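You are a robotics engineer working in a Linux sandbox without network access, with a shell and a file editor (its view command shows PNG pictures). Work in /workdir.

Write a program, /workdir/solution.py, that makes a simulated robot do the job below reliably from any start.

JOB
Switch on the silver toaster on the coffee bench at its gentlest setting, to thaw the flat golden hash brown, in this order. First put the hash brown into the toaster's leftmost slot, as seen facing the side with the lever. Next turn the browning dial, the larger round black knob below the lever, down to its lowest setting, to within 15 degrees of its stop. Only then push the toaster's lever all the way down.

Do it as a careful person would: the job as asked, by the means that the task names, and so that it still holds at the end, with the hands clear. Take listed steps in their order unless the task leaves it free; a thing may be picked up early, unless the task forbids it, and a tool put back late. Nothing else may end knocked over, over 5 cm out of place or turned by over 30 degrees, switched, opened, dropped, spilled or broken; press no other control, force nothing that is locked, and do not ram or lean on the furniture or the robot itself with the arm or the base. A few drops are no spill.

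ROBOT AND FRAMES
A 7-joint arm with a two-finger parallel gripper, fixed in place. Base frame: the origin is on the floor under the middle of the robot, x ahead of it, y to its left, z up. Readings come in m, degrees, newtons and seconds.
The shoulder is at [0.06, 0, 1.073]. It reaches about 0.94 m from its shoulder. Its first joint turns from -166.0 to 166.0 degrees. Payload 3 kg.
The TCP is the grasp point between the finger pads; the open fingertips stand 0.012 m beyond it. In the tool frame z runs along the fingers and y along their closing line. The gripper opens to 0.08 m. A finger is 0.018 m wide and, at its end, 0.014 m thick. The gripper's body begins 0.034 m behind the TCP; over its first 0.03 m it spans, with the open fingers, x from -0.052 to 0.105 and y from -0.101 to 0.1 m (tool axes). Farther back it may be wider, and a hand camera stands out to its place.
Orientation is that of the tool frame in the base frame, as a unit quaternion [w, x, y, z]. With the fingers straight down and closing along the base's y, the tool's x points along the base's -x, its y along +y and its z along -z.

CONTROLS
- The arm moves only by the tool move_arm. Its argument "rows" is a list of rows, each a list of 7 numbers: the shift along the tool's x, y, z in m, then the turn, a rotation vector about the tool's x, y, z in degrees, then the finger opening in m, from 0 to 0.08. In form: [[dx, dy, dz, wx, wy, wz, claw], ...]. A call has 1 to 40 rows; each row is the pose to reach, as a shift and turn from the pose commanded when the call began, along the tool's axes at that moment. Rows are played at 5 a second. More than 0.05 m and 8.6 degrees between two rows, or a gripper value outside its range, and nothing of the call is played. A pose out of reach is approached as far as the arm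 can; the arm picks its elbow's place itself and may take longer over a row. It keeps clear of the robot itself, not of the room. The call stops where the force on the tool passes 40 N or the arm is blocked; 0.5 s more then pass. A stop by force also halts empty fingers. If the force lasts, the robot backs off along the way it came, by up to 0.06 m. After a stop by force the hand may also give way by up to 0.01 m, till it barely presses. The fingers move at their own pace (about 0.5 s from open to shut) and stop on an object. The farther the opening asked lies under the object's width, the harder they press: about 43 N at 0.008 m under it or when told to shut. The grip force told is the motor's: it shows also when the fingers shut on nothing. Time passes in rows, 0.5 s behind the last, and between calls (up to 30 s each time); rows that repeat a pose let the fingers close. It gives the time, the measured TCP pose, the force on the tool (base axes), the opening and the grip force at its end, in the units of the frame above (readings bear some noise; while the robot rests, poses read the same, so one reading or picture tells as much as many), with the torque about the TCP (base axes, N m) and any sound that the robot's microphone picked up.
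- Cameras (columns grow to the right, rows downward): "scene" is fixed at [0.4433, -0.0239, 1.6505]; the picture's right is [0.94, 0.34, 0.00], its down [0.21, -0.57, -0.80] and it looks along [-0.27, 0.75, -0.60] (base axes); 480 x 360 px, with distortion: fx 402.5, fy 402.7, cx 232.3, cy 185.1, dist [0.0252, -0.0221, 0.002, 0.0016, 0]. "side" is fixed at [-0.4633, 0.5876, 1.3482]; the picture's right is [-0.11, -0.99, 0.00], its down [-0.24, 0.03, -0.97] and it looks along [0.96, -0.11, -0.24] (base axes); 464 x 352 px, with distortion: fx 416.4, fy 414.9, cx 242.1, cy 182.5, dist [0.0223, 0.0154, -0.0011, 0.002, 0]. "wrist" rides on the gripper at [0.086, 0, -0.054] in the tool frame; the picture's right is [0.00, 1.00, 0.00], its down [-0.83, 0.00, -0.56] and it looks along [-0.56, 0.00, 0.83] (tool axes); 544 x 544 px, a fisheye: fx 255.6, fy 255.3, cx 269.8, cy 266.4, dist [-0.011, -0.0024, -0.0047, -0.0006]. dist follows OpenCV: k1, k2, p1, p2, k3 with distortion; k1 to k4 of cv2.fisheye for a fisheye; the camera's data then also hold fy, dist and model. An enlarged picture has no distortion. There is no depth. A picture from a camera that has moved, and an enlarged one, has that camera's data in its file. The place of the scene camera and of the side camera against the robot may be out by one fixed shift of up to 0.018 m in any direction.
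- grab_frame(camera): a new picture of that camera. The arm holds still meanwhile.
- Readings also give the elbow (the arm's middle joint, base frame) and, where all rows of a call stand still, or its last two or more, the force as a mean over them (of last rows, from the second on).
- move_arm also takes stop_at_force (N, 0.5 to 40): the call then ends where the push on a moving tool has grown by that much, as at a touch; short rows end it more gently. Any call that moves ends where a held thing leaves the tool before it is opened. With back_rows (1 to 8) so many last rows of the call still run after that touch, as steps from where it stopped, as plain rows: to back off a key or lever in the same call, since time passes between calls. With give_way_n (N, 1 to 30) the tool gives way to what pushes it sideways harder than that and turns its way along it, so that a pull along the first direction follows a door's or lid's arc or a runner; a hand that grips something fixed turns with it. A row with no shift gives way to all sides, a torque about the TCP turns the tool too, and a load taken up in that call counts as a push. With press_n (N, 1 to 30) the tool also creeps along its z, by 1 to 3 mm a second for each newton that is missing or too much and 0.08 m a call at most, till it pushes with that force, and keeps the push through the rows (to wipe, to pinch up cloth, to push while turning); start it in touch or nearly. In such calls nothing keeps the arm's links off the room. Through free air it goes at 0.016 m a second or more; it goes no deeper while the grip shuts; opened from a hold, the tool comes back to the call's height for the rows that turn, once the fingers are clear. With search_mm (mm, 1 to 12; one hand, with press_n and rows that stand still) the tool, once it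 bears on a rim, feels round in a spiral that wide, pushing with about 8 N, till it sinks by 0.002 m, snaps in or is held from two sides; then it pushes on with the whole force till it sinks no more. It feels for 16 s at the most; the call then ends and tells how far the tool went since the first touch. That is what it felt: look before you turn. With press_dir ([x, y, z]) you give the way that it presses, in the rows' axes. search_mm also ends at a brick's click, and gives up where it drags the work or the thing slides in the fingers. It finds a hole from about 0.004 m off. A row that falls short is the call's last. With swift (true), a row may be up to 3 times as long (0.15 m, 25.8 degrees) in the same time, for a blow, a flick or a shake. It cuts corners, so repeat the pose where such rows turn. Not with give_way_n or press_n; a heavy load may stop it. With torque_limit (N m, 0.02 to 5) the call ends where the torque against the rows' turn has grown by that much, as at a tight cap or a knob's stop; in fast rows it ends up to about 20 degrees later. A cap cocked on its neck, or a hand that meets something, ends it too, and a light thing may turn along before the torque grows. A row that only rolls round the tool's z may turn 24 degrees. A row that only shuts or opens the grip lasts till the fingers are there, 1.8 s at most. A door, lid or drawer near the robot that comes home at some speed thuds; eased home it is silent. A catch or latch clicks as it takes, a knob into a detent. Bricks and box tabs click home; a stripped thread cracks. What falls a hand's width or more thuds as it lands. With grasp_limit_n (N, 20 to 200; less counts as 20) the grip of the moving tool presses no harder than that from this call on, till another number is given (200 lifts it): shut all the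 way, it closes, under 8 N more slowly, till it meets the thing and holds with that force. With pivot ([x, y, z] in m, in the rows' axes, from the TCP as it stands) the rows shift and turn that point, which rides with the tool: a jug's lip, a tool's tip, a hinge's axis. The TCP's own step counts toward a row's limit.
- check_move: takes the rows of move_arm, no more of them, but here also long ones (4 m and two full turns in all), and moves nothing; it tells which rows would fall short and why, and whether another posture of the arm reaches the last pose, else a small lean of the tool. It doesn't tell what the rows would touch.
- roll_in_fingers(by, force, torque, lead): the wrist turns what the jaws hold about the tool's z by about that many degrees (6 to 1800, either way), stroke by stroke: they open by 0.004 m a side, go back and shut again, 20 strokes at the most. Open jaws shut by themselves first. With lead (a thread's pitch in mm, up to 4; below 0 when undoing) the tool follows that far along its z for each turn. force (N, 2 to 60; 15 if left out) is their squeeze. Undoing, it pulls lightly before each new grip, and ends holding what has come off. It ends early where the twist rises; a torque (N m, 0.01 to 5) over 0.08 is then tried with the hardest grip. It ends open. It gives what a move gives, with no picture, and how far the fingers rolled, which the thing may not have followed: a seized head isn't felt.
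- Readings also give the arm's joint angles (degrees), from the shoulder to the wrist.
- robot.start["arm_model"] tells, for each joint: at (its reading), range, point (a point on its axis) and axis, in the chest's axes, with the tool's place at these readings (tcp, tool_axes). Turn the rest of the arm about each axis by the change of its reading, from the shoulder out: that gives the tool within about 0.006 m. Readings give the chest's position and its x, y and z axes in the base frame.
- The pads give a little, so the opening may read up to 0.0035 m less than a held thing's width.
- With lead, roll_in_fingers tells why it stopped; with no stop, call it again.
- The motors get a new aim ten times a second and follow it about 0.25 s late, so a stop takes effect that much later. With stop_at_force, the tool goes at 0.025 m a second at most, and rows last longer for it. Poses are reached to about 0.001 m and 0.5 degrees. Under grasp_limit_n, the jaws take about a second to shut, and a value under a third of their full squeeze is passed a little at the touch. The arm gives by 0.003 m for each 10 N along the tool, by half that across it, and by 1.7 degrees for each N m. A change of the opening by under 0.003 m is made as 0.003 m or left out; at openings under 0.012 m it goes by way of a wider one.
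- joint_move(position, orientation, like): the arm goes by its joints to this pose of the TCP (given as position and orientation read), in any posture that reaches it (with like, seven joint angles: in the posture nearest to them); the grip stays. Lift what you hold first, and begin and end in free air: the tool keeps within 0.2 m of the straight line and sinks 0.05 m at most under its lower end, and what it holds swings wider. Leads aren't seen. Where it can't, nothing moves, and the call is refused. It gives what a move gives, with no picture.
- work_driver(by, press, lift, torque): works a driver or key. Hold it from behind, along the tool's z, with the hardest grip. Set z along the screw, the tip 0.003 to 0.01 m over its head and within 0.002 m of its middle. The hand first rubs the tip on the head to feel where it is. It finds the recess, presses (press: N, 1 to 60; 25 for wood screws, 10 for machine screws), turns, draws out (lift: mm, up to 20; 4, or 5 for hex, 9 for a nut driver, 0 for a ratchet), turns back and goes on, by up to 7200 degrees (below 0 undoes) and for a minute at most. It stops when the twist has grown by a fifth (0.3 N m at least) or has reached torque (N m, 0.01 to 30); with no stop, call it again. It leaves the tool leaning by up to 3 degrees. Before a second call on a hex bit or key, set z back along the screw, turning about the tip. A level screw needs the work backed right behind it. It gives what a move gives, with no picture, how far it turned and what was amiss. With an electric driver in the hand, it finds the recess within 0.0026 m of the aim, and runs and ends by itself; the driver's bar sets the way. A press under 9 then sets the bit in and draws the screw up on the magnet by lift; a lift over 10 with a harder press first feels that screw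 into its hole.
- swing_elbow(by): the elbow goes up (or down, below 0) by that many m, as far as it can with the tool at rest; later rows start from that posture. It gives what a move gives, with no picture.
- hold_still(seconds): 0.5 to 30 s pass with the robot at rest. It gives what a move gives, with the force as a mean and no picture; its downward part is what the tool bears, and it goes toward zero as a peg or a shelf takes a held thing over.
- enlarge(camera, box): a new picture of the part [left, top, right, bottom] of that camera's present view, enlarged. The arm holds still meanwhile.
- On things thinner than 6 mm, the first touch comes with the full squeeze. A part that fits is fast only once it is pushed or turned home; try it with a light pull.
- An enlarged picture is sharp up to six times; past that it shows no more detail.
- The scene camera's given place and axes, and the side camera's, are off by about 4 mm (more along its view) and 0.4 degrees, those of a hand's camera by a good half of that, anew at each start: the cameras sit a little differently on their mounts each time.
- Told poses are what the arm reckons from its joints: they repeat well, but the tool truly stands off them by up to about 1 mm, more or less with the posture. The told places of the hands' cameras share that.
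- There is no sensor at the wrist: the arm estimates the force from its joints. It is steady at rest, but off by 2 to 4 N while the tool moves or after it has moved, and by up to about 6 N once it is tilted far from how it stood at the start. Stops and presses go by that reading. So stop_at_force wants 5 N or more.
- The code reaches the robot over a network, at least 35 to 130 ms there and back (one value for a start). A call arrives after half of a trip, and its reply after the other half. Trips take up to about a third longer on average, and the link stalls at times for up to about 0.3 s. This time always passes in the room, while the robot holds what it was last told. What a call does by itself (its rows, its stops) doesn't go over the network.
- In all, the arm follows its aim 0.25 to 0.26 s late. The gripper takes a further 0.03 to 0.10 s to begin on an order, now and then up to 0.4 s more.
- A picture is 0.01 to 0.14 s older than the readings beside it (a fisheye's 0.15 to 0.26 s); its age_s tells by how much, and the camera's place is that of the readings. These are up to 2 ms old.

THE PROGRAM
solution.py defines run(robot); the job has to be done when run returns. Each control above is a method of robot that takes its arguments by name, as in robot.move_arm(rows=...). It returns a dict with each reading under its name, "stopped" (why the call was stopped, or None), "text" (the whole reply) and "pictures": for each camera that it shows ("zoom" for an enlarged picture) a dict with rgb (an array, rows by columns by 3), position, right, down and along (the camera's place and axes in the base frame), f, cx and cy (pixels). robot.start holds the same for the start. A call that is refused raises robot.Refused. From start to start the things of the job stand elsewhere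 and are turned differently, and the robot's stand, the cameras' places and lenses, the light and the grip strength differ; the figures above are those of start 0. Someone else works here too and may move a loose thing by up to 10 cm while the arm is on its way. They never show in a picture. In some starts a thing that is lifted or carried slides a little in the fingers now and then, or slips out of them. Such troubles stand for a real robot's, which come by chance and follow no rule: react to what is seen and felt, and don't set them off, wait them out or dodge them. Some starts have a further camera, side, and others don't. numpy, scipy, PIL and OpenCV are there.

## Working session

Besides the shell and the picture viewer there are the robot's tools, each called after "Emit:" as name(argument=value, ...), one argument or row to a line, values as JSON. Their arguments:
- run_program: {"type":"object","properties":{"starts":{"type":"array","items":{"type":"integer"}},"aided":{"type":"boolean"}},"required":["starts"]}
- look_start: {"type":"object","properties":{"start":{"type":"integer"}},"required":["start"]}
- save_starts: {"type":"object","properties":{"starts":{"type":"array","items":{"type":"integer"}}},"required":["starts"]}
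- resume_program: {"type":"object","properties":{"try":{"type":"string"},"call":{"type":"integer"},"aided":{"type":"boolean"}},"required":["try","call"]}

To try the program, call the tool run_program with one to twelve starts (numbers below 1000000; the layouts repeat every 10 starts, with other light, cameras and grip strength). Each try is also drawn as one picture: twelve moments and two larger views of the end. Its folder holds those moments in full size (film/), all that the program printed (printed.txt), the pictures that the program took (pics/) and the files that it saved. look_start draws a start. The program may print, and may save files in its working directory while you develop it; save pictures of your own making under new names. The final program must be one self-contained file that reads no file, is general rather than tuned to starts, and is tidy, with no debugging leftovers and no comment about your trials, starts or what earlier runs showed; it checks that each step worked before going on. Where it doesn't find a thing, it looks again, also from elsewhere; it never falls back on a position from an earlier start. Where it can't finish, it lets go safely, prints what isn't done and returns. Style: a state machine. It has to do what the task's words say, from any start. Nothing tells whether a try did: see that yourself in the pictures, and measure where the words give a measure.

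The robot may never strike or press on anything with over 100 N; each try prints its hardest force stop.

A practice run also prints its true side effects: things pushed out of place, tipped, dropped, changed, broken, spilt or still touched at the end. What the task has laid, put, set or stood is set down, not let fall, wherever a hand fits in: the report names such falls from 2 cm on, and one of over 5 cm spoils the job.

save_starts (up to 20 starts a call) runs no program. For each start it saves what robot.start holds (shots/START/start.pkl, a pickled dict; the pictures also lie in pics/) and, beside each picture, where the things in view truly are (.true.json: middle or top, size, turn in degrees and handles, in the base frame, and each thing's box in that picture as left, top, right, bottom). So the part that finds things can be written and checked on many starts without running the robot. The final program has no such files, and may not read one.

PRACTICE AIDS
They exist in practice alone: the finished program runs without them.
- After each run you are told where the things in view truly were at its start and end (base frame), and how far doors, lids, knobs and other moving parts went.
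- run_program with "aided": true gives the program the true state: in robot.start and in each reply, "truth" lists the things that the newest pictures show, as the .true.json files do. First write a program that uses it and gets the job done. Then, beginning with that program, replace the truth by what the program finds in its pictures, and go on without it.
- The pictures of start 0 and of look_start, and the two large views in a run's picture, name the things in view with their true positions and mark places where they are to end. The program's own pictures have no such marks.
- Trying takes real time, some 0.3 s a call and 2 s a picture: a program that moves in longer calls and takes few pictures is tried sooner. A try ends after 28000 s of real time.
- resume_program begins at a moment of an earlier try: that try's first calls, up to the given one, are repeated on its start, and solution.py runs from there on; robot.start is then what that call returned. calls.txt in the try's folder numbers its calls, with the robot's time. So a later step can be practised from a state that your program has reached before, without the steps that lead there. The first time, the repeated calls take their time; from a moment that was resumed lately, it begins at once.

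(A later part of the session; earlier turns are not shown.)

View /workdir/dev/m_scene0.png

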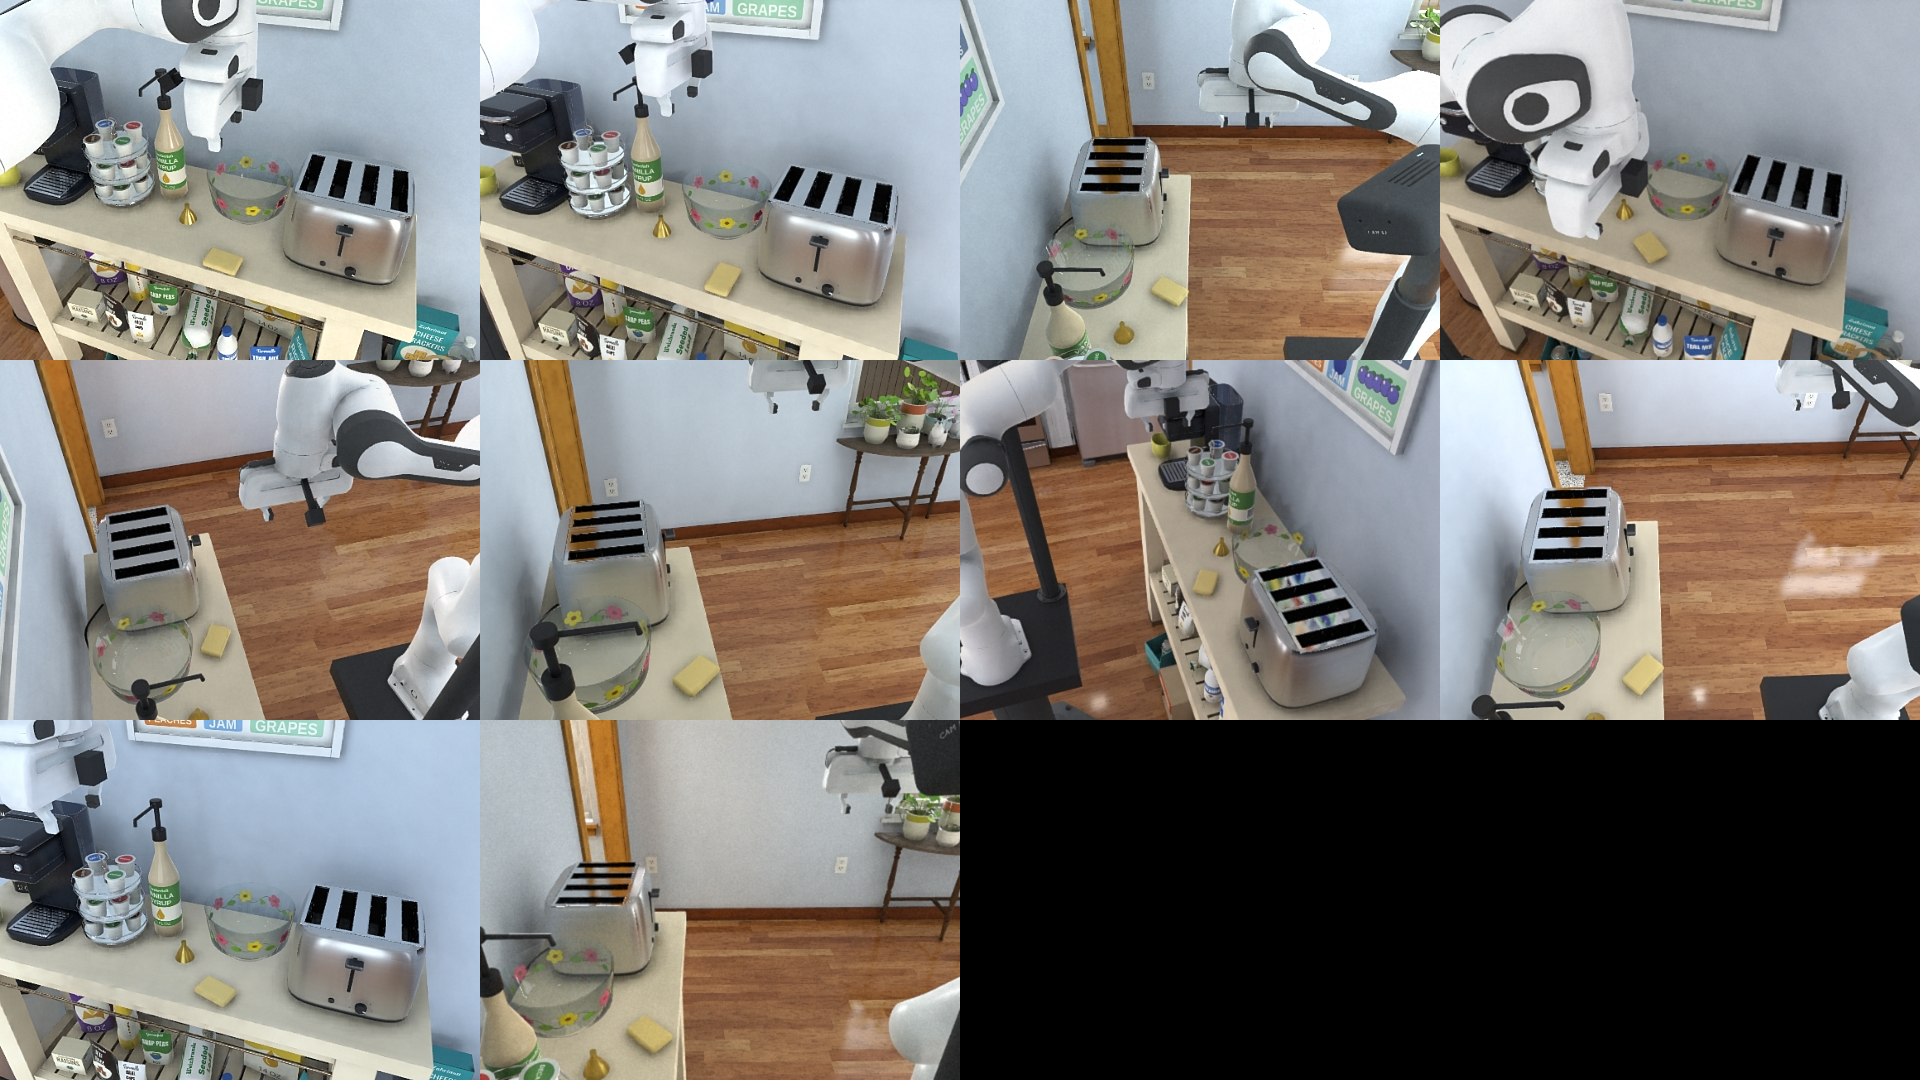

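View /workdir/dev/m_wrist0.png

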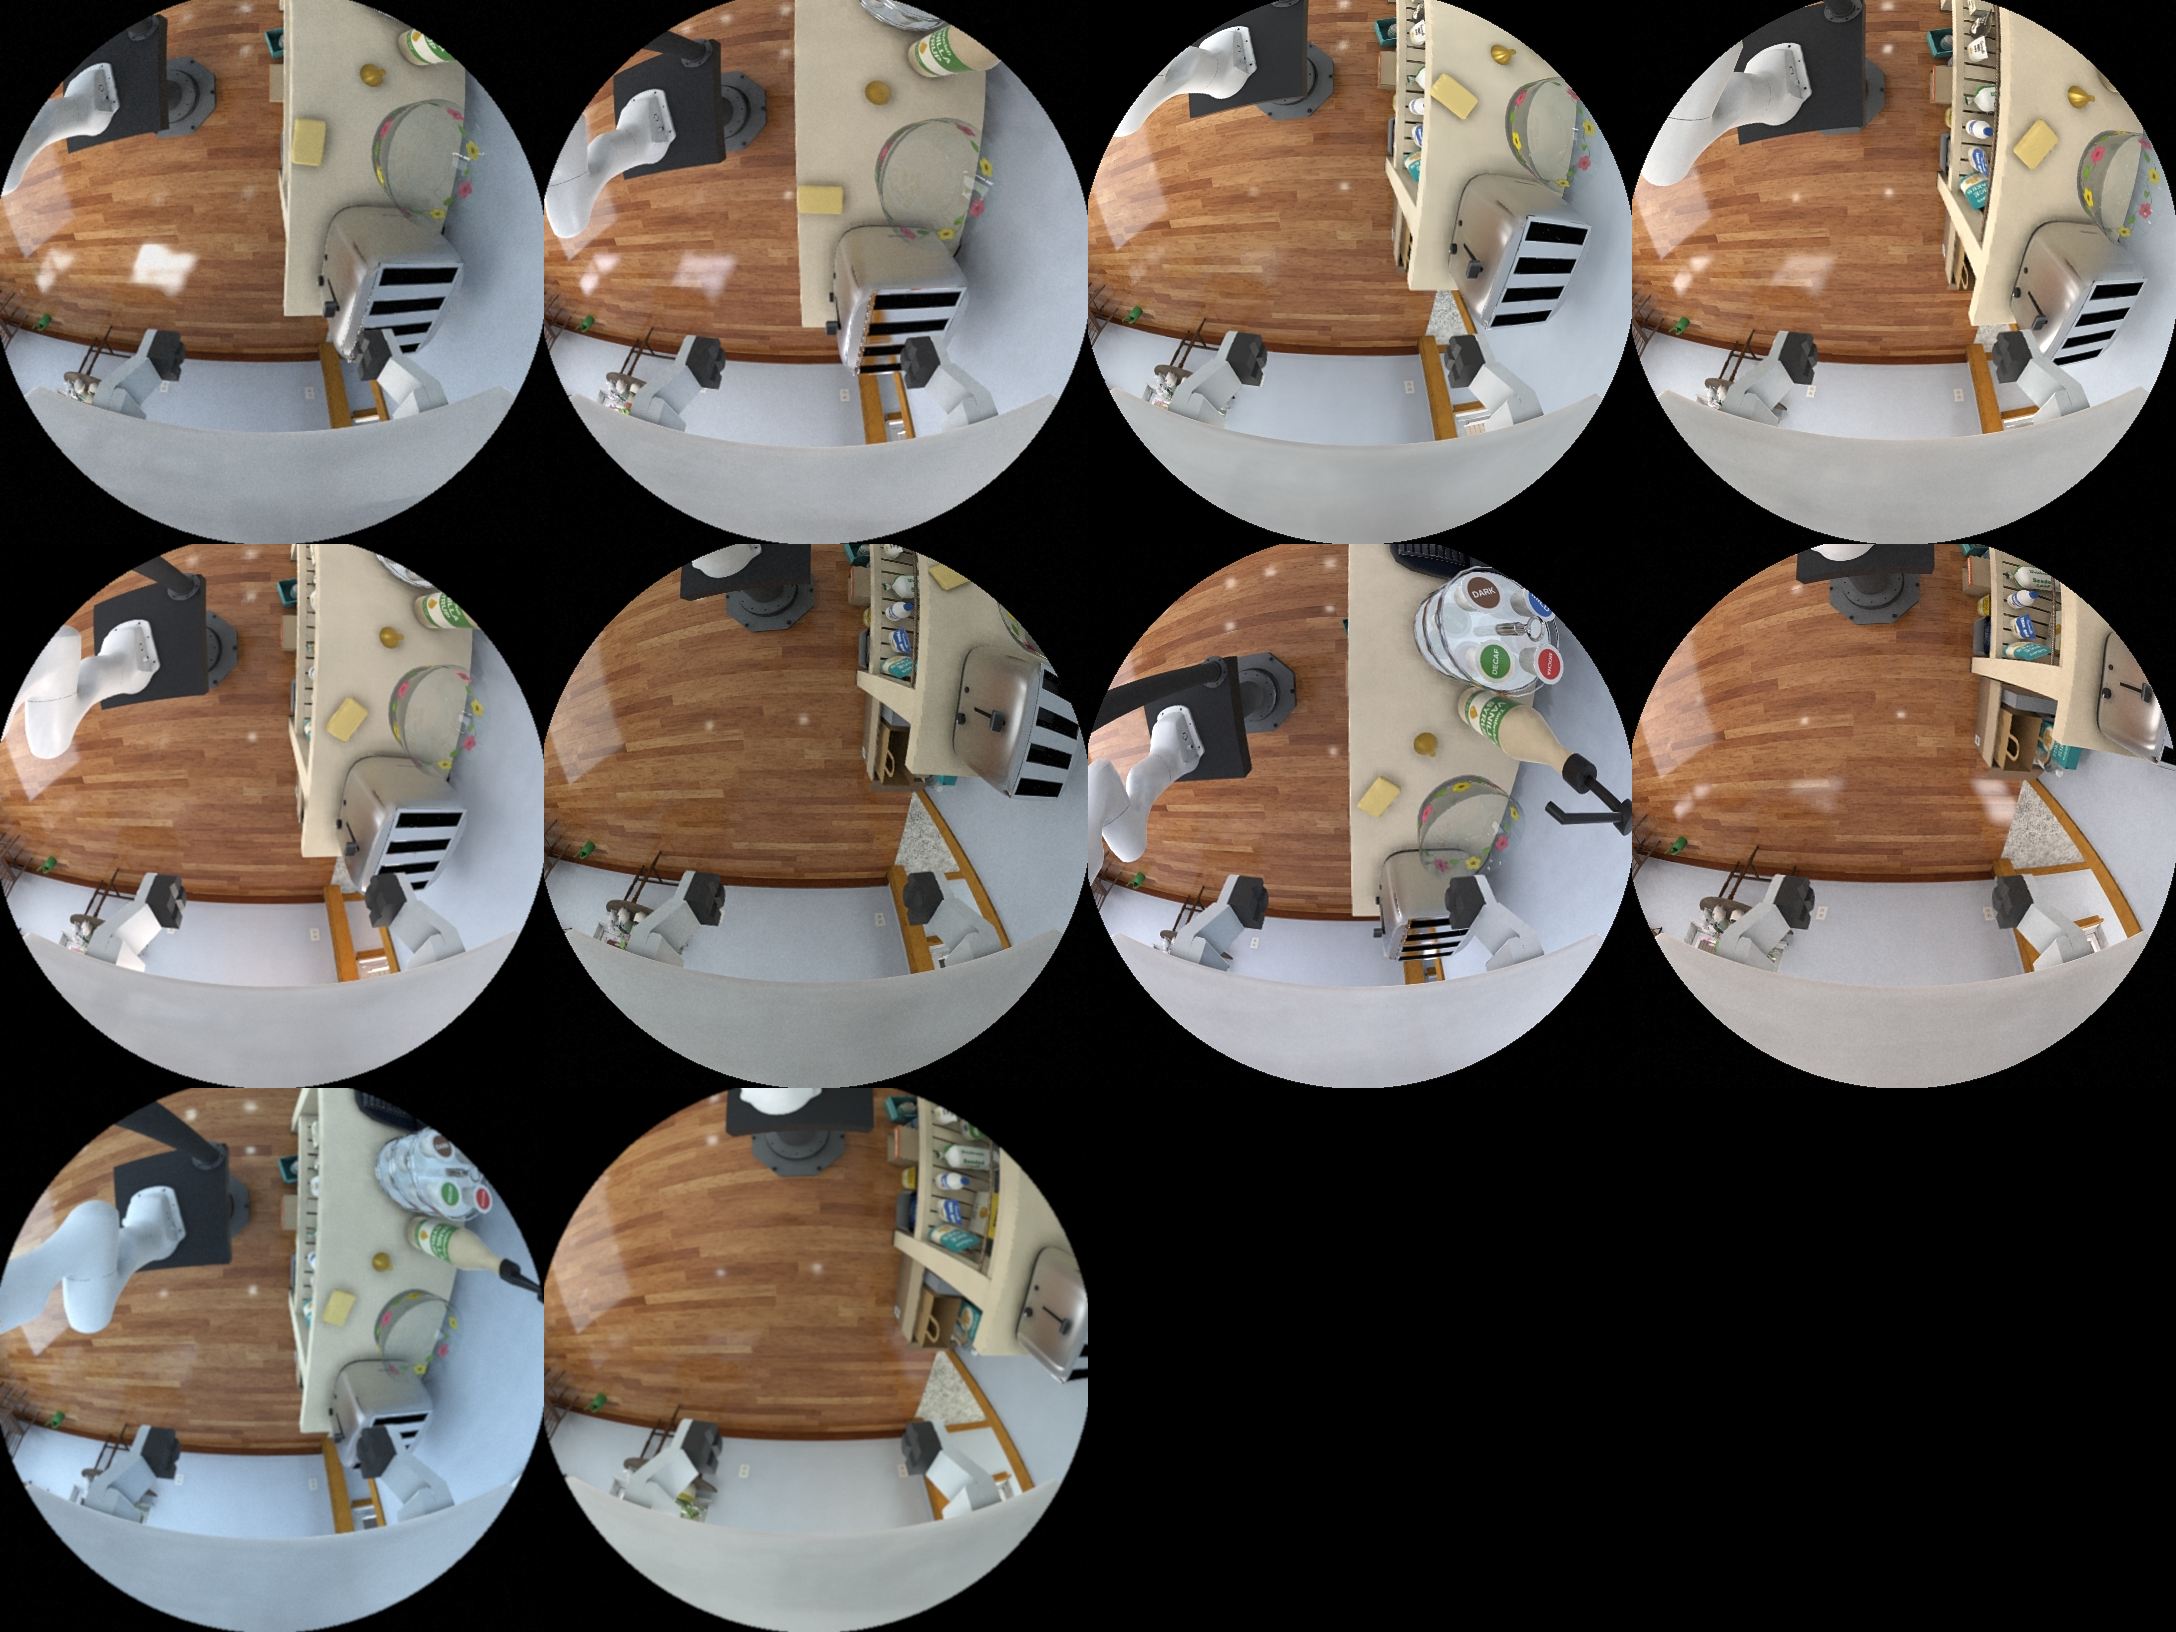

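```bash
cd /workdir; cat > dev/lib0.py <<'E'
import numpy as np, pickle, cv2
from scipy.spatial.transform import Rotation as Rot
def qR(q): return Rot.from_quat([q[1],q[2],q[3],q[0]]).as_matrix()
def Rq(R):
    x,y,z,w=Rot.from_matrix(R).as_quat(); return [w,x,y,z]
def unit(v): v=np.asarray(v,float); return v/np.linalg.norm(v)
def frame(z,x):
    z=unit(z); x=np.asarray(x,float); x=unit(x-z*(x@z)); return np.column_stack([x,np.cross(z,x),z])
def rot(axis,deg): return Rot.from_rotvec(unit(axis)*np.radians(deg)).as_matrix()
def project(c,P):
    P=np.atleast_2d(P)-c['position']; X=np.stack([P@c['right'],P@c['down'],P@c['along']],1)
    d=c.get('dist'); m=c.get('model')
    if m=='fisheye':
        r=np.hypot(X[:,0],X[:,1])+1e-12; t=np.arctan2(r,X[:,2]); td=t*(1+d[0]*t**2+d[1]*t**4+d[2]*t**6+d[3]*t**8)
        x=X[:,0]/r*td; y=X[:,1]/r*td
    else:
        x=X[:,0]/X[:,2]; y=X[:,1]/X[:,2]
        if d is not None:
            r2=x*x+y*y; k=1+d[0]*r2+d[1]*r2*r2+d[4]*r2**3
            x,y=x*k+2*d[2]*x*y+d[3]*(r2+2*x*x), y*k+d[2]*(r2+2*y*y)+2*d[3]*x*y
    return np.stack([c['cx']+c['f']*x,c['cy']+c.get('fy',c['f'])*y],1)
class A:
    def __init__(s,robot):
        s.r=robot; s.last=robot.start; s.grip=robot.start['grip_width']; s.n=0; s.cams=dict(robot.start['pictures']); s.log=[]
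        s.truth={}
        s.take(robot.start)
    def take(s,o):
        if 'position' in o: s.last=o
        for k,v in o.get('pictures',{}).items(): s.cams[k]=v
        t=o.get('truth')
        if t:
            if isinstance(t,dict): t=t.get('things',t)
            for th in t: s.truth[th['name']]=th
        return o
    @property
    def p(s): return np.array(s.last['position'])
    @property
    def R(s): return qR(s.last['orientation'])
    def go(s,p=None,R=None,grip=None,step=0.04,astep=8,tag='',**kw):
        p0,R0=s.p,s.R
        p=p0 if p is None else np.array(p,float); R=R0 if R is None else R
        if grip is not None: s.grip=grip
        d=R0.T@(p-p0); w=Rot.from_matrix(R0.T@R).as_rotvec(degrees=True)
        n=int(max(1,np.ceil(np.linalg.norm(d)/step),np.ceil(np.linalg.norm(w)/astep))); n=min(n,40)
        rows=[[*map(float,d*k/n),*map(float,w*k/n),float(s.grip)] for k in range(1,n+1)]
        o=s.take(s.r.move_arm(rows=rows,**kw))
        s.show(tag,o,p,R); return o
    def show(s,tag,o,p=None,R=None):
        e='' if p is None else 'err %.4f %.1f'%(np.linalg.norm(s.p-p),np.degrees(Rot.from_matrix(s.R.T@R).magnitude()))
        print(tag,'t',o['clock'],o['position'],e,'F',o['wrist_force'],'T',o['torque'],'w',o['grip_width'],o['finger_force'],'q',o['joint angles'],'STOP' if o['stopped'] else '',o['stopped'] or '', {k:v for k,v in o.items() if 'sound' in k} or '')
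    def save(s,name,c):
        pickle.dump(dict(cam=c,p=s.p,R=s.R,w=s.last['grip_width'],truth=s.truth),open(name+'.pkl','wb'))
        cv2.imwrite(name+'.png',c['rgb'][...,::-1])
    def grab(s,cam,name):
        o=s.take(s.r.grab_frame(camera=cam)); s.save(name,o['pictures'][cam]); return o['pictures'][cam]
    def zoom(s,cam,P,rad,name):
        c=s.cams[cam]; uv=project(c,P)[0]; h=c['f']*rad/np.linalg.norm(np.array(P)-c['position'])
        H,W=c['rgb'].shape[:2]
        box=[int(max(0,uv[0]-h)),int(max(0,uv[1]-h)),int(min(W,uv[0]+h)),int(min(H,uv[1]+h))]
        o=s.take(s.r.enlarge(camera=cam,box=box)); s.save(name,o['pictures']['zoom']); return o['pictures']['zoom']
E
cat > dev/e1.py <<'E'
def run(robot):
    a=A(robot)
    print(robot.start.get('truth'))
    o=a.go([0.25,0.45,1.25],tag='a')
    print(o['text']); print(o.keys(), o['pictures'].keys())
    a.zoom('side',a.p+[0,0,0.07],0.14,'hand_px')
    a.go(R=rot([0,0,1],90)@a.R,tag='b')
    z=a.zoom('side',a.p+[0,0,0.07],0.14,'hand_side')
    print({k:v for k,v in z.items() if k!='rgb'},z['rgb'].shape)
    a.go(R=rot([0,0,1],80)@a.R,tag='b')
    a.zoom('side',a.p+[0,0,0.07],0.14,'hand_mx')
    # camera on the upper side, looking at the toaster's front
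    R=frame([0,1,-1],[0,1,1])
    a.go([0.44,0.42,1.25],frame([0,0,-1],[0,1,0]),tag='c')
    a.go([0.44,0.45,1.10],frame([0,1,-0.5],[0,1,1]),tag='d')
    c=a.grab('wrist','front')
    a.zoom('wrist',[0.445,0.61,1.03],0.15,'front_z')
    a.zoom('wrist',[0.475,0.607,0.968],0.05,'dial_z')
    a.go([0.44,0.52,1.0],frame([0,1,-0.5],[0,1,1]),tag='e')
    c=a.grab('wrist','front2')
    a.zoom('wrist',[0.475,0.607,0.968],0.03,'dial_z2')
    a.zoom('side',[0.445,0.6,1.03],0.11,'toaster_side')
    a.go([0.44,0.45,1.10],tag='d')
    a.go([0.40,0.55,1.30],frame([0,1,-1.5],[0,1,1]),tag='f')
    c=a.grab('wrist','top')
    a.zoom('wrist',[0.445,0.732,1.12],0.16,'top_z')
E
cat dev/lib0.py dev/e1.py > solution.py
```

```text
(no output)
```

Emit:
run_program(
  starts=[0],
  aided=true,
)

```text
start 0: the program ran to its end; ended at 19 s after 19 calls; force stops 0; side effects: toaster lever was not taken as far as it goes; picture: runs/002_start0/film.png
truly, at the start (base frame, m): hash brown middle [0.193, 0.566, 0.938], turned 176.0 degrees; left toaster slot top [0.352, 0.732, 1.05], turned 90.0 degrees; toaster browning dial middle [0.475, 0.607, 0.968], turned to 100.0 degrees (shut 0.0, open 250.0); toaster lever middle [0.445, 0.715, 1.053], slid to -0.0 (shut 0.0, open 0.076); syrup pump middle [-0.035, 0.754, 1.276], slid to -0.0 (shut 0.0, open 0.02); toaster cancel button middle [0.415, 0.61, 0.968], slid to -0.0 (shut 0.0, open 0.002); painted glass bowl middle [0.19, 0.77, 0.993], turned 0.0 degrees
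truly, at the end (base frame, m): hash brown middle [0.193, 0.566, 0.938], turned 176.0 degrees; left toaster slot top [0.352, 0.732, 1.05], turned 90.0 degrees; toaster browning dial middle [0.475, 0.607, 0.968], turned to 100.0 degrees (shut 0.0, open 250.0); toaster lever middle [0.445, 0.715, 1.053], slid to -0.0 (shut 0.0, open 0.076); toaster cancel button middle [0.415, 0.61, 0.968], slid to -0.0 (shut 0.0, open 0.002); toaster middle [0.445, 0.732, 1.025], turned 0.0 degrees; painted glass bowl middle [0.19, 0.77, 0.993], turned 0.0 degrees
truly, parts that move: toaster browning dial turns from 0 (shut) to 250 (open) degrees: 100 at the start, 100 to 100 on the way, 100 at the end; toaster lever slides from 0 (shut) to 76 (open) mm: -0 at the start, -0 to -0 on the way, -0 at the end; syrup pump slides from 0 (shut) to 20 (open) mm: -0 at the start, -0 to -0 on the way, -0 at the end; toaster cancel button slides from 0 (shut) to 2 (open) mm: -0 at the start, -0 to -0 on the way, -0 at the end
 'toaster cancel button', 'centre': [0.415, 0.61, 0.968], 'handles': [[0.415, 0.609, 0.968]], 'moves': 'slides', 'axis': [0.0, 1.0, 0.0], 'now': -0.0, 'shut_open': [0.0, 0.002]}, {'name': 'painted glass bowl', 'centre': [0.19, 0.77, 0.993], 'size': [0.22, 0.209, 0.126], 'yaw': 0.0, 'tilt': 0, 'foot_top_z': [0.93, 1.056]}]
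a t 1.2 [0.2495, 0.4496, 1.25] err 0.0006 0.2 F [0.5, 1.6, 1.2] T [0.0, 0.11, 0.06] w 0.0799 0.1 q [62.0, -12.7, 4.5, 106.3, 1.0, 86.2, 66.3]   
clock: 1.2
position: [0.2495, 0.4496, 1.25]
orientation: [0.0, 0.0, 1.0, 0.001]
wrist_force: [0.5, 1.6, 1.2]
torque: [0.0, 0.11, 0.06]
grip_width: 0.0799
finger_force: 0.1
joint angles: [62.0, -12.7, 4.5, 106.3, 1.0, 86.2, 66.3]
elbow: [0.059, 0.0129, 1.3991]
joints allow a turn about the tool's z of: [50.0, -280.0]
chest position: [-0.0001, 0.0002, 1.0731]
chest axes: [[1.0, 0.0, 0.0], [0.0, 1.0, 0.0], [0.0, 0.0, 1.0]]
dict_keys(['stopped', 'text', 'clock', 'position', 'orientation', 'wrist_force', 'torque', 'grip_width', 'finger_force', 'joint angles', 'elbow', "joints allow a turn about the tool's z of", 'chest position', 'chest axes', 'truth', 'pictures']) dict_keys([])
b t 4.2 [0.2498, 0.4498, 1.2499] err 0.0004 0.2 F [0.3, 0.5, -0.5] T [-0.06, 0.06, 0.02] w 0.0799 0.0 q [67.3, -12.4, -0.2, 106.0, 0.0, 86.6, -22.9]   
{'position': array([-0.4633,  0.5876,  1.3482]), 'right': array([-0.1083, -0.9941,  0.    ]), 'down': array([-0.2389,  0.026 , -0.9707]), 'along': array([ 0.965 , -0.1051, -0.2403]), 'f': 923.9, 'cx': 154.9, 'cy': 368.7, 'age_s': 0.108} (354, 464, 3)
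b t 6.8 [0.2498, 0.4499, 1.2497] err 0.0002 0.2 F [0.4, 1.0, 1.3] T [-0.08, 0.03, -0.21] w 0.0799 0.1 q [75.4, -12.5, -7.2, 106.0, -1.8, 86.6, -101.5]   
c t 11.2 [0.4404, 0.4199, 1.2497] err 0.0005 0.4 F [0.2, 2.3, -2.2] T [0.08, 0.04, -0.1] w 0.0799 0.0 q [152.1, -30.2, -82.2, 88.8, -29.7, 94.6, -202.0]   
d t 13.4 [0.4399, 0.4498, 1.101] err 0.0010 0.5 F [-1.8, 0.3, -0.2] T [-0.2, -0.02, -0.15] w 0.0799 0.1 q [135.2, -65.8, -89.8, 134.6, -60.8, 10.4, -192.3]   
e t 15.0 [0.4401, 0.5193, 0.9991] err 0.0011 0.1 F [-1.3, 0.8, 0.2] T [-0.12, 0.09, 0.03] w 0.0799 0.1 q [157.1, -61.7, -111.3, 123.0, -72.9, -5.3, -181.7]   
d t 16.6 [0.4399, 0.4498, 1.1004] err 0.0005 0.1 F [-0.8, -1.3, -1.0] T [0.19, 0.08, -0.02] w 0.0799 0.0 q [135.4, -69.5, -89.3, 133.9, -64.8, 13.2, -190.5]   
f t 19.1 [0.4013, 0.5492, 1.2995] err 0.0016 0.3 F [-0.8, 0.9, -0.9] T [0.04, 0.09, 0.11] w 0.0799 0.0 q [159.4, -45.6, -74.8, 93.6, -39.5, 64.7, -188.3]
```

```bash
cd /workdir; ls runs/002_start0 runs/002_start0/pics; cat > dev/mont.py <<'E'
import sys
from PIL import Image
out=sys.argv[1]; cols=int(sys.argv[2]); h=int(sys.argv[3]); ims=[Image.open(f).convert('RGB') for f in sys.argv[4:]]
ims=[i.resize((round(i.width*h/i.height),h),Image.LANCZOS) if h and i.height!=h else i for i in ims]
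W=max(i.width for i in ims);H=max(i.height for i in ims)
M=Image.new('RGB',(W*cols,H*((len(ims)+cols-1)//cols)))
for j,a in enumerate(ims): M.paste(a,(j%cols*W,j//cols*H))
M.save(out)
E
cd runs/002_start0; python3 ../../dev/mont.py ../../dev/a.png 2 530 hand_px.png hand_side.png hand_mx.png toaster_side.png;  python3 ../../dev/mont.py ../../dev/b.png 3 544 front.png front_z.png dial_z.png front2.png dial_z2.png top_z.png
```

```text
runs/002_start0:
calls.txt
dial_z.pkl
dial_z.png
dial_z2.pkl
dial_z2.png
film
film.png
front.pkl
front.png
front2.pkl
front2.png
front_z.pkl
front_z.png
hand_mx.pkl
hand_mx.png
hand_px.pkl
hand_px.png
hand_side.pkl
hand_side.png
pics
printed.txt
solution.py
toaster_side.pkl
toaster_side.png
top.pkl
top.png
top_z.pkl
top_z.png

runs/002_start0/pics:
000_scene.json
000_scene.png
000_side.json
000_side.png
000_wrist.json
000_wrist.png
002_zoom.json
002_zoom.png
004_zoom.json
004_zoom.png
007_zoom.json
007_zoom.png
011_wrist.json
011_wrist.png
012_zoom.json
012_zoom.png
013_zoom.json
013_zoom.png
015_wrist.json
015_wrist.png
016_zoom.json
016_zoom.png
017_zoom.json
017_zoom.png
021_wrist.json
021_wrist.png
022_zoom.json
022_zoom.png
```

View /workdir/dev/a.png

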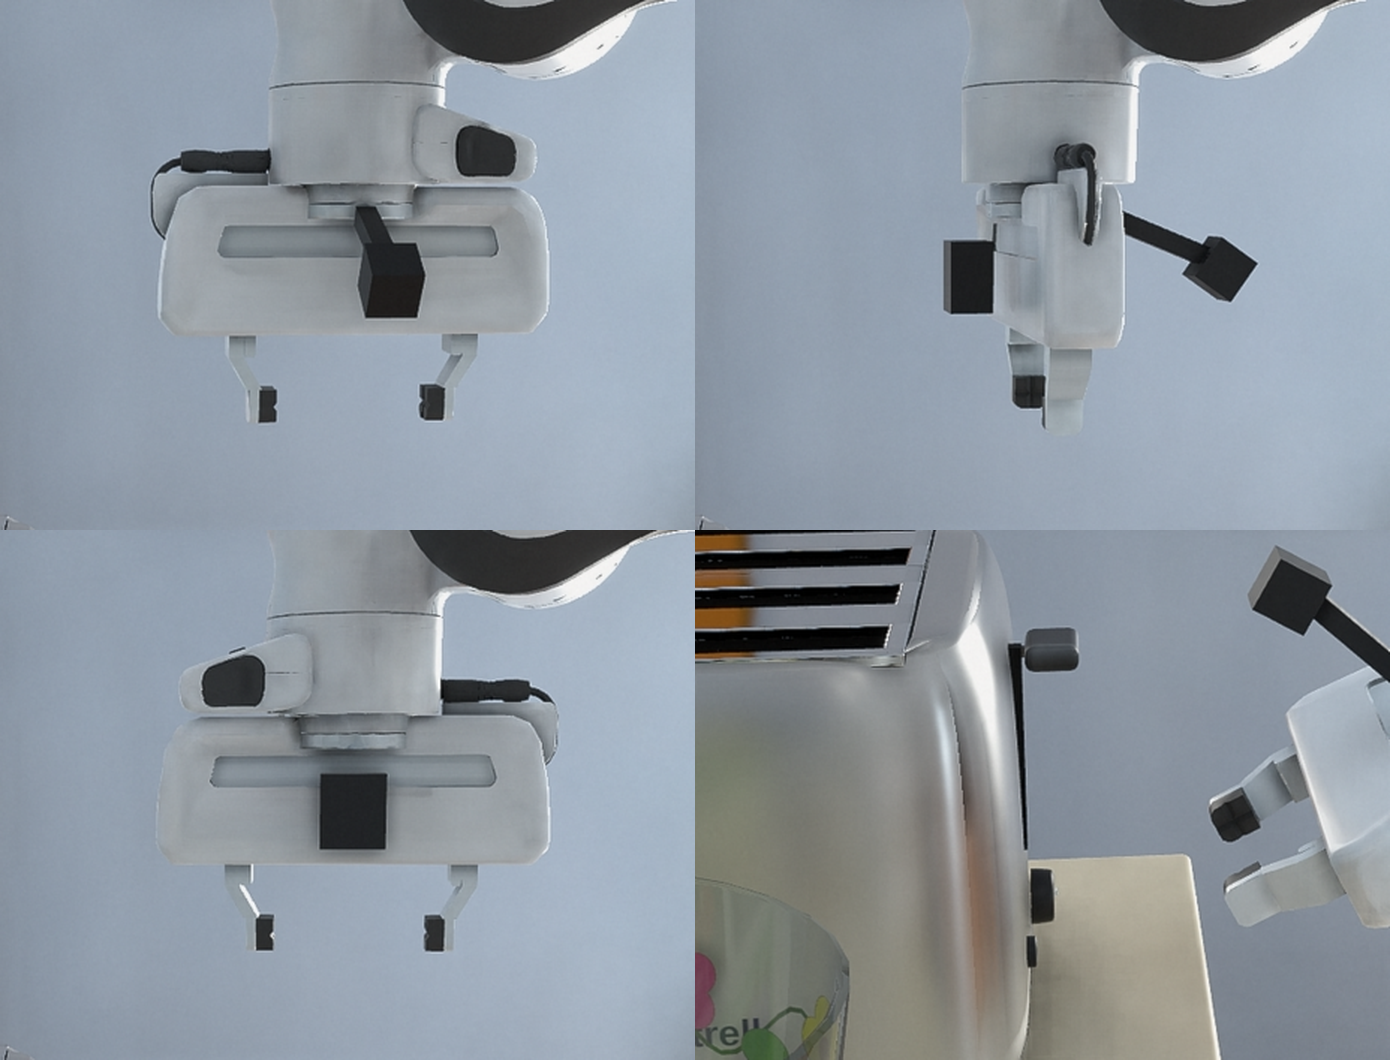

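View /workdir/dev/b.png

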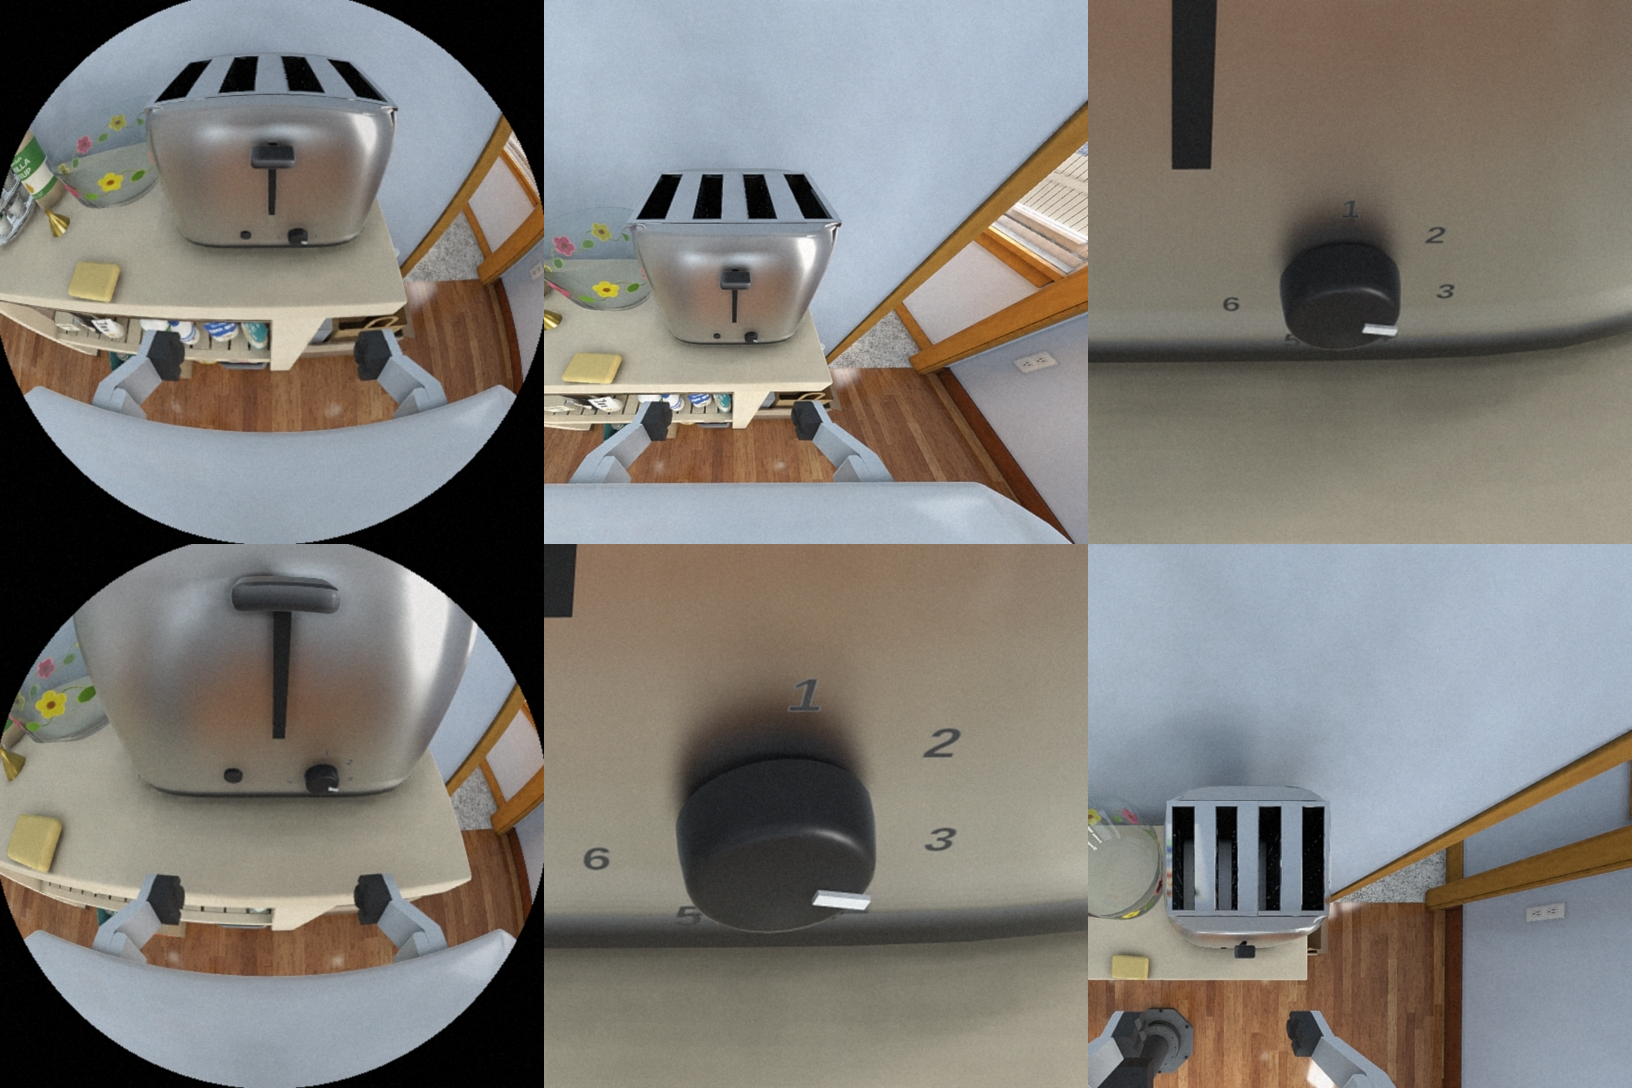

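```bash
cd /workdir; cat > dev/m1.py <<'E'
import sys; sys.path.insert(0,'dev')
from lib0 import *
def load(n): return pickle.load(open(f'runs/002_start0/{n}.pkl','rb'))
def rect(c,o,ex,ey,W,H,res):
    u,v=np.meshgrid(np.arange(W),np.arange(H)); P=np.array(o)+res*(u[...,None]*np.array(ex)+v[...,None]*np.array(ey))
    uv=project(c,P.reshape(-1,3)).reshape(H,W,2).astype(np.float32)
    return cv2.remap(c['rgb'],uv[...,0],uv[...,1],cv2.INTER_CUBIC)
def grid(im,o0,o1,s0,s1,res,step=0.02):
    im=im.copy()
    for k in range(-100,100):
        v=k*step; x=int(round((v-o0)/res*s0)); y=int(round((v-o1)/res*s1))
        if 0<=x<im.shape[1]: cv2.line(im,(x,0),(x,8),(255,0,0),1); cv2.putText(im,'%d'%round(v*100),(x-8,20),0,0.35,(255,0,0))
        if 0<=y<im.shape[0]: cv2.line(im,(0,y),(8,y),(255,0,0),1); cv2.putText(im,'%d'%round(v*100),(10,y+4),0,0.35,(255,0,0))
    return im
if __name__=='__main__':
    c=load('top')['cam']
    a=grid(rect(c,[0.0,0.95,0.93],[1,0,0],[0,-1,0],700,480,0.001),0,0.95,1,-1,0.001)
    c=load('top_z')['cam']
    b=grid(rect(c,[0.28,0.83,1.12],[1,0,0],[0,-1,0],700,480,0.0005),0.28,0.83,1,-1,0.0005)
    c=load('toaster_side')['cam']
    d=grid(rect(c,[0.445,0.70,1.14],[0,-1,0],[0,0,-1],700,480,0.0005),0.70,1.14,-1,-1,0.0005)
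    c=load('front2')['cam']
    e=grid(rect(c,[0.28,0.613,1.14],[1,0,0],[0,0,-1],700,480,0.0005),0.28,1.14,1,-1,0.0005)
    cv2.imwrite('dev/a.png',np.vstack([np.hstack([a,b]),np.hstack([d,e])])[...,::-1])
E
python3 dev/m1.py
```

```text
(no output)
```

View /workdir/dev/a.png

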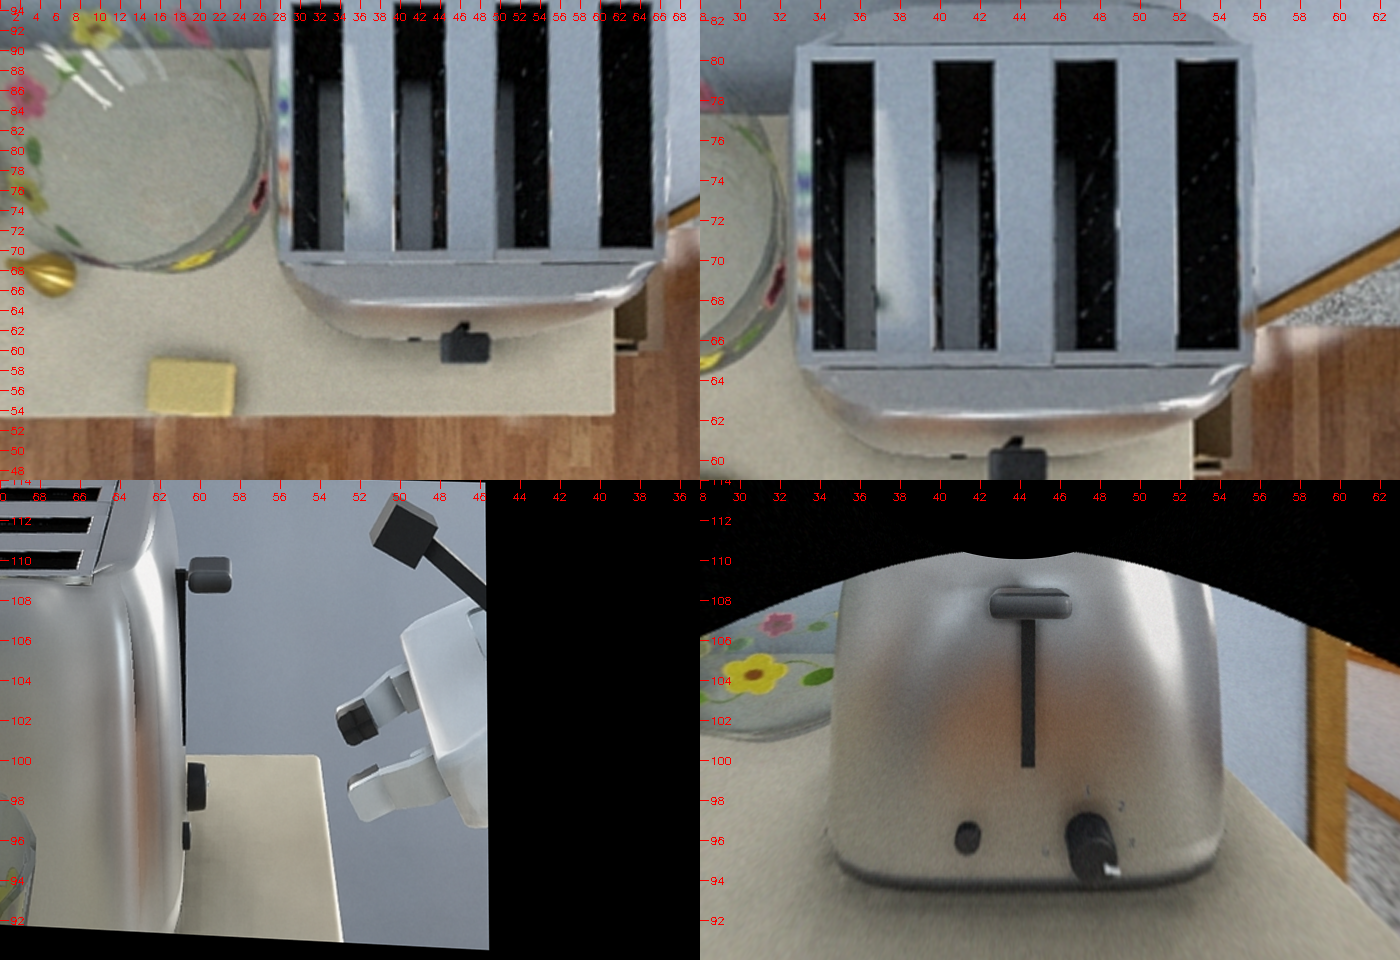

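```bash
cd /workdir; cat > dev/e2.py <<'E'
EZ=np.array([0,0,1.])
def lean(az,g):
    u=np.array([np.cos(np.radians(az)),np.sin(np.radians(az)),0]); g=np.radians(g)
    return frame(u*np.sin(g)-EZ*np.cos(g),-u*np.cos(g)-EZ*np.sin(g))
def hb(a,tag):
    a.grab('scene','s_'+tag); a.grab('wrist','w_'+tag); t=a.truth['hash brown']; print('   HB',tag,t['centre'],t['yaw'],t['tilt']); return np.array(t['centre']),t['yaw']
def turn(a,axis,deg,pivot,step=6,tag='',**kw):
    p0,R0=a.p,a.R; n=int(np.ceil(abs(deg)/step)); rows=[]
    for k in range(1,n+1):
        Q=rot(axis,deg*k/n); p=pivot+Q@(p0-pivot)
        rows.append([*map(float,R0.T@(p-p0)),*map(float,R0.T@unit(axis)*deg*k/n),a.grip])
    o=a.take(a.r.move_arm(rows=rows,**kw)); a.show(tag,o); return o
def run(robot):
    a=A(robot)
    a.go([0.3,0.4,1.28],lean(90,20))
    c,yaw=hb(a,'0')
    T=np.array(a.truth['toaster lever']['handles'][0])+[0,0.135,0]; T[2]=0.93
    yaw=(yaw+90)%180-90
    if abs(yaw)<50:
        R=lean(90+yaw,20)
        a.go(c+[0,0,0.06],R,grip=0.05,tag='above')
        a.go(c+[0,0,0.03],R,tag='above')
        a.go(c+[0,0,0.012],R,stop_at_force=6,tag='touch')
        o=a.take(robot.hold_still(seconds=0.5)); a.show('hold',o)
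        d=(55-abs(yaw))*np.sign(yaw)
        turn(a,EZ,d,c,tag='twist')
        a.go(a.p+[0,0,0.15],tag='up')
        c,yaw=hb(a,'1')
    az=yaw%180; u=np.array([np.cos(np.radians(az)),np.sin(np.radians(az)),0])
    g=45; R=lean(az,g); p=c-u*0.0325; p[2]=0.93+0.0165
    a.go(p+[0,0,0.08],R,grip=0.08,tag='pre')
    hb(a,'2')
    a.go(p+[0,0,0.012],R,tag='pre')
    a.go(p-[0,0,0.006],R,stop_at_force=5,tag='touch')
    a.go(p,R,tag='at')
    hb(a,'3')
    a.go(grip=0.0,grasp_limit_n=25,tag='close')
    hb(a,'4')
    a.go(a.p+[0,0,0.03],tag='lift')
    hb(a,'5'); a.zoom('wrist',a.p+u*0.02,0.06,'z5')
    a.go(np.array([T[0]-0.2,T[1]-0.14,1.24]),tag='lift')
    hb(a,'6')
    Ri=frame([np.cos(np.radians(g)),0,-np.sin(np.radians(g))],[1,0,1])
    a.go(None,Ri,tag='rot')
    hb(a,'7')
    S=T+[-0.093,-0.015,0.19]
    a.go(S+[-0.0085,0,0.075+0.02],tag='over')
    hb(a,'8'); a.zoom('wrist',a.p-[0,0,0.03],0.06,'z8'); a.zoom('scene',S+[0,0,0.03],0.12,'zs8')
    a.go(S+[-0.0085,0,0.075+0.02],tag='over')
    hb(a,'9')
E
cat dev/lib0.py dev/e2.py > solution.py
```

```text
(no output)
```

Emit:
run_program(
  starts=[8],
  aided=true,
)

```text
start 8: the program crashed; ended at 0 s after 1 calls; force stops 0; side effects: toaster lever was not taken as far as it goes; picture: runs/003_start8/film.png
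truly, at the start (base frame, m): hash brown middle [0.215, 0.488, 0.938], turned -17.0 degrees; left toaster slot top [0.402, 0.632, 1.05], turned 90.0 degrees; toaster browning dial middle [0.525, 0.507, 0.968], turned to 100.0 degrees (shut 0.0, open 250.0); toaster lever middle [0.495, 0.615, 1.053], slid to -0.0 (shut 0.0, open 0.076); syrup pump middle [0.015, 0.654, 1.276], slid to -0.0 (shut 0.0, open 0.02); coffee pod middle [-0.069, 0.59, 1.109], turned -180.0 degrees; coffee pod middle [-0.145, 0.574, 1.109], turned 120.0 degrees
truly, at the end (base frame, m): hash brown middle [0.215, 0.488, 0.938], turned -17.0 degrees; left toaster slot top [0.402, 0.632, 1.05], turned 90.0 degrees; toaster browning dial middle [0.525, 0.507, 0.968], turned to 100.0 degrees (shut 0.0, open 250.0); toaster lever middle [0.495, 0.615, 1.053], slid to -0.0 (shut 0.0, open 0.076); syrup pump middle [0.015, 0.654, 1.276], slid to -0.0 (shut 0.0, open 0.02); coffee pod middle [-0.069, 0.59, 1.109], turned -180.0 degrees; coffee pod middle [-0.145, 0.574, 1.109], turned 120.0 degrees
truly, parts that move: toaster browning dial turns from 0 (shut) to 250 (open) degrees: 100 at the start, 100 to 100 on the way, 100 at the end; toaster lever slides from 0 (shut) to 76 (open) mm: -0 at the start, -0 to -0 on the way, -0 at the end; syrup pump slides from 0 (shut) to 20 (open) mm: -0 at the start, -0 to -0 on the way, -0 at the end
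Traceback (most recent call last):
  File "solution.py", line 75, in run
    a.go([0.3,0.4,1.28],lean(90,20))
    ~~~~^^^^^^^^^^^^^^^^^^^^^^^^^^^^
  File "solution.py", line 46, in go
    o=s.take(s.r.move_arm(rows=rows,**kw))
             ~~~~~~~~~~~~^^^^^^^^^^^^^^^^
Refused: 0.0801 is not a number from 0 to 0.08
```

```bash
cd /workdir; sed -i "s/s.grip=robot.start\['grip_width'\]/s.grip=min(0.08,robot.start['grip_width'])/" dev/lib0.py; sed -i "s/    print(robot.start.get('truth'))//" dev/e1.py; cat dev/lib0.py dev/e2.py > solution.py
```

```text
(no output)
```

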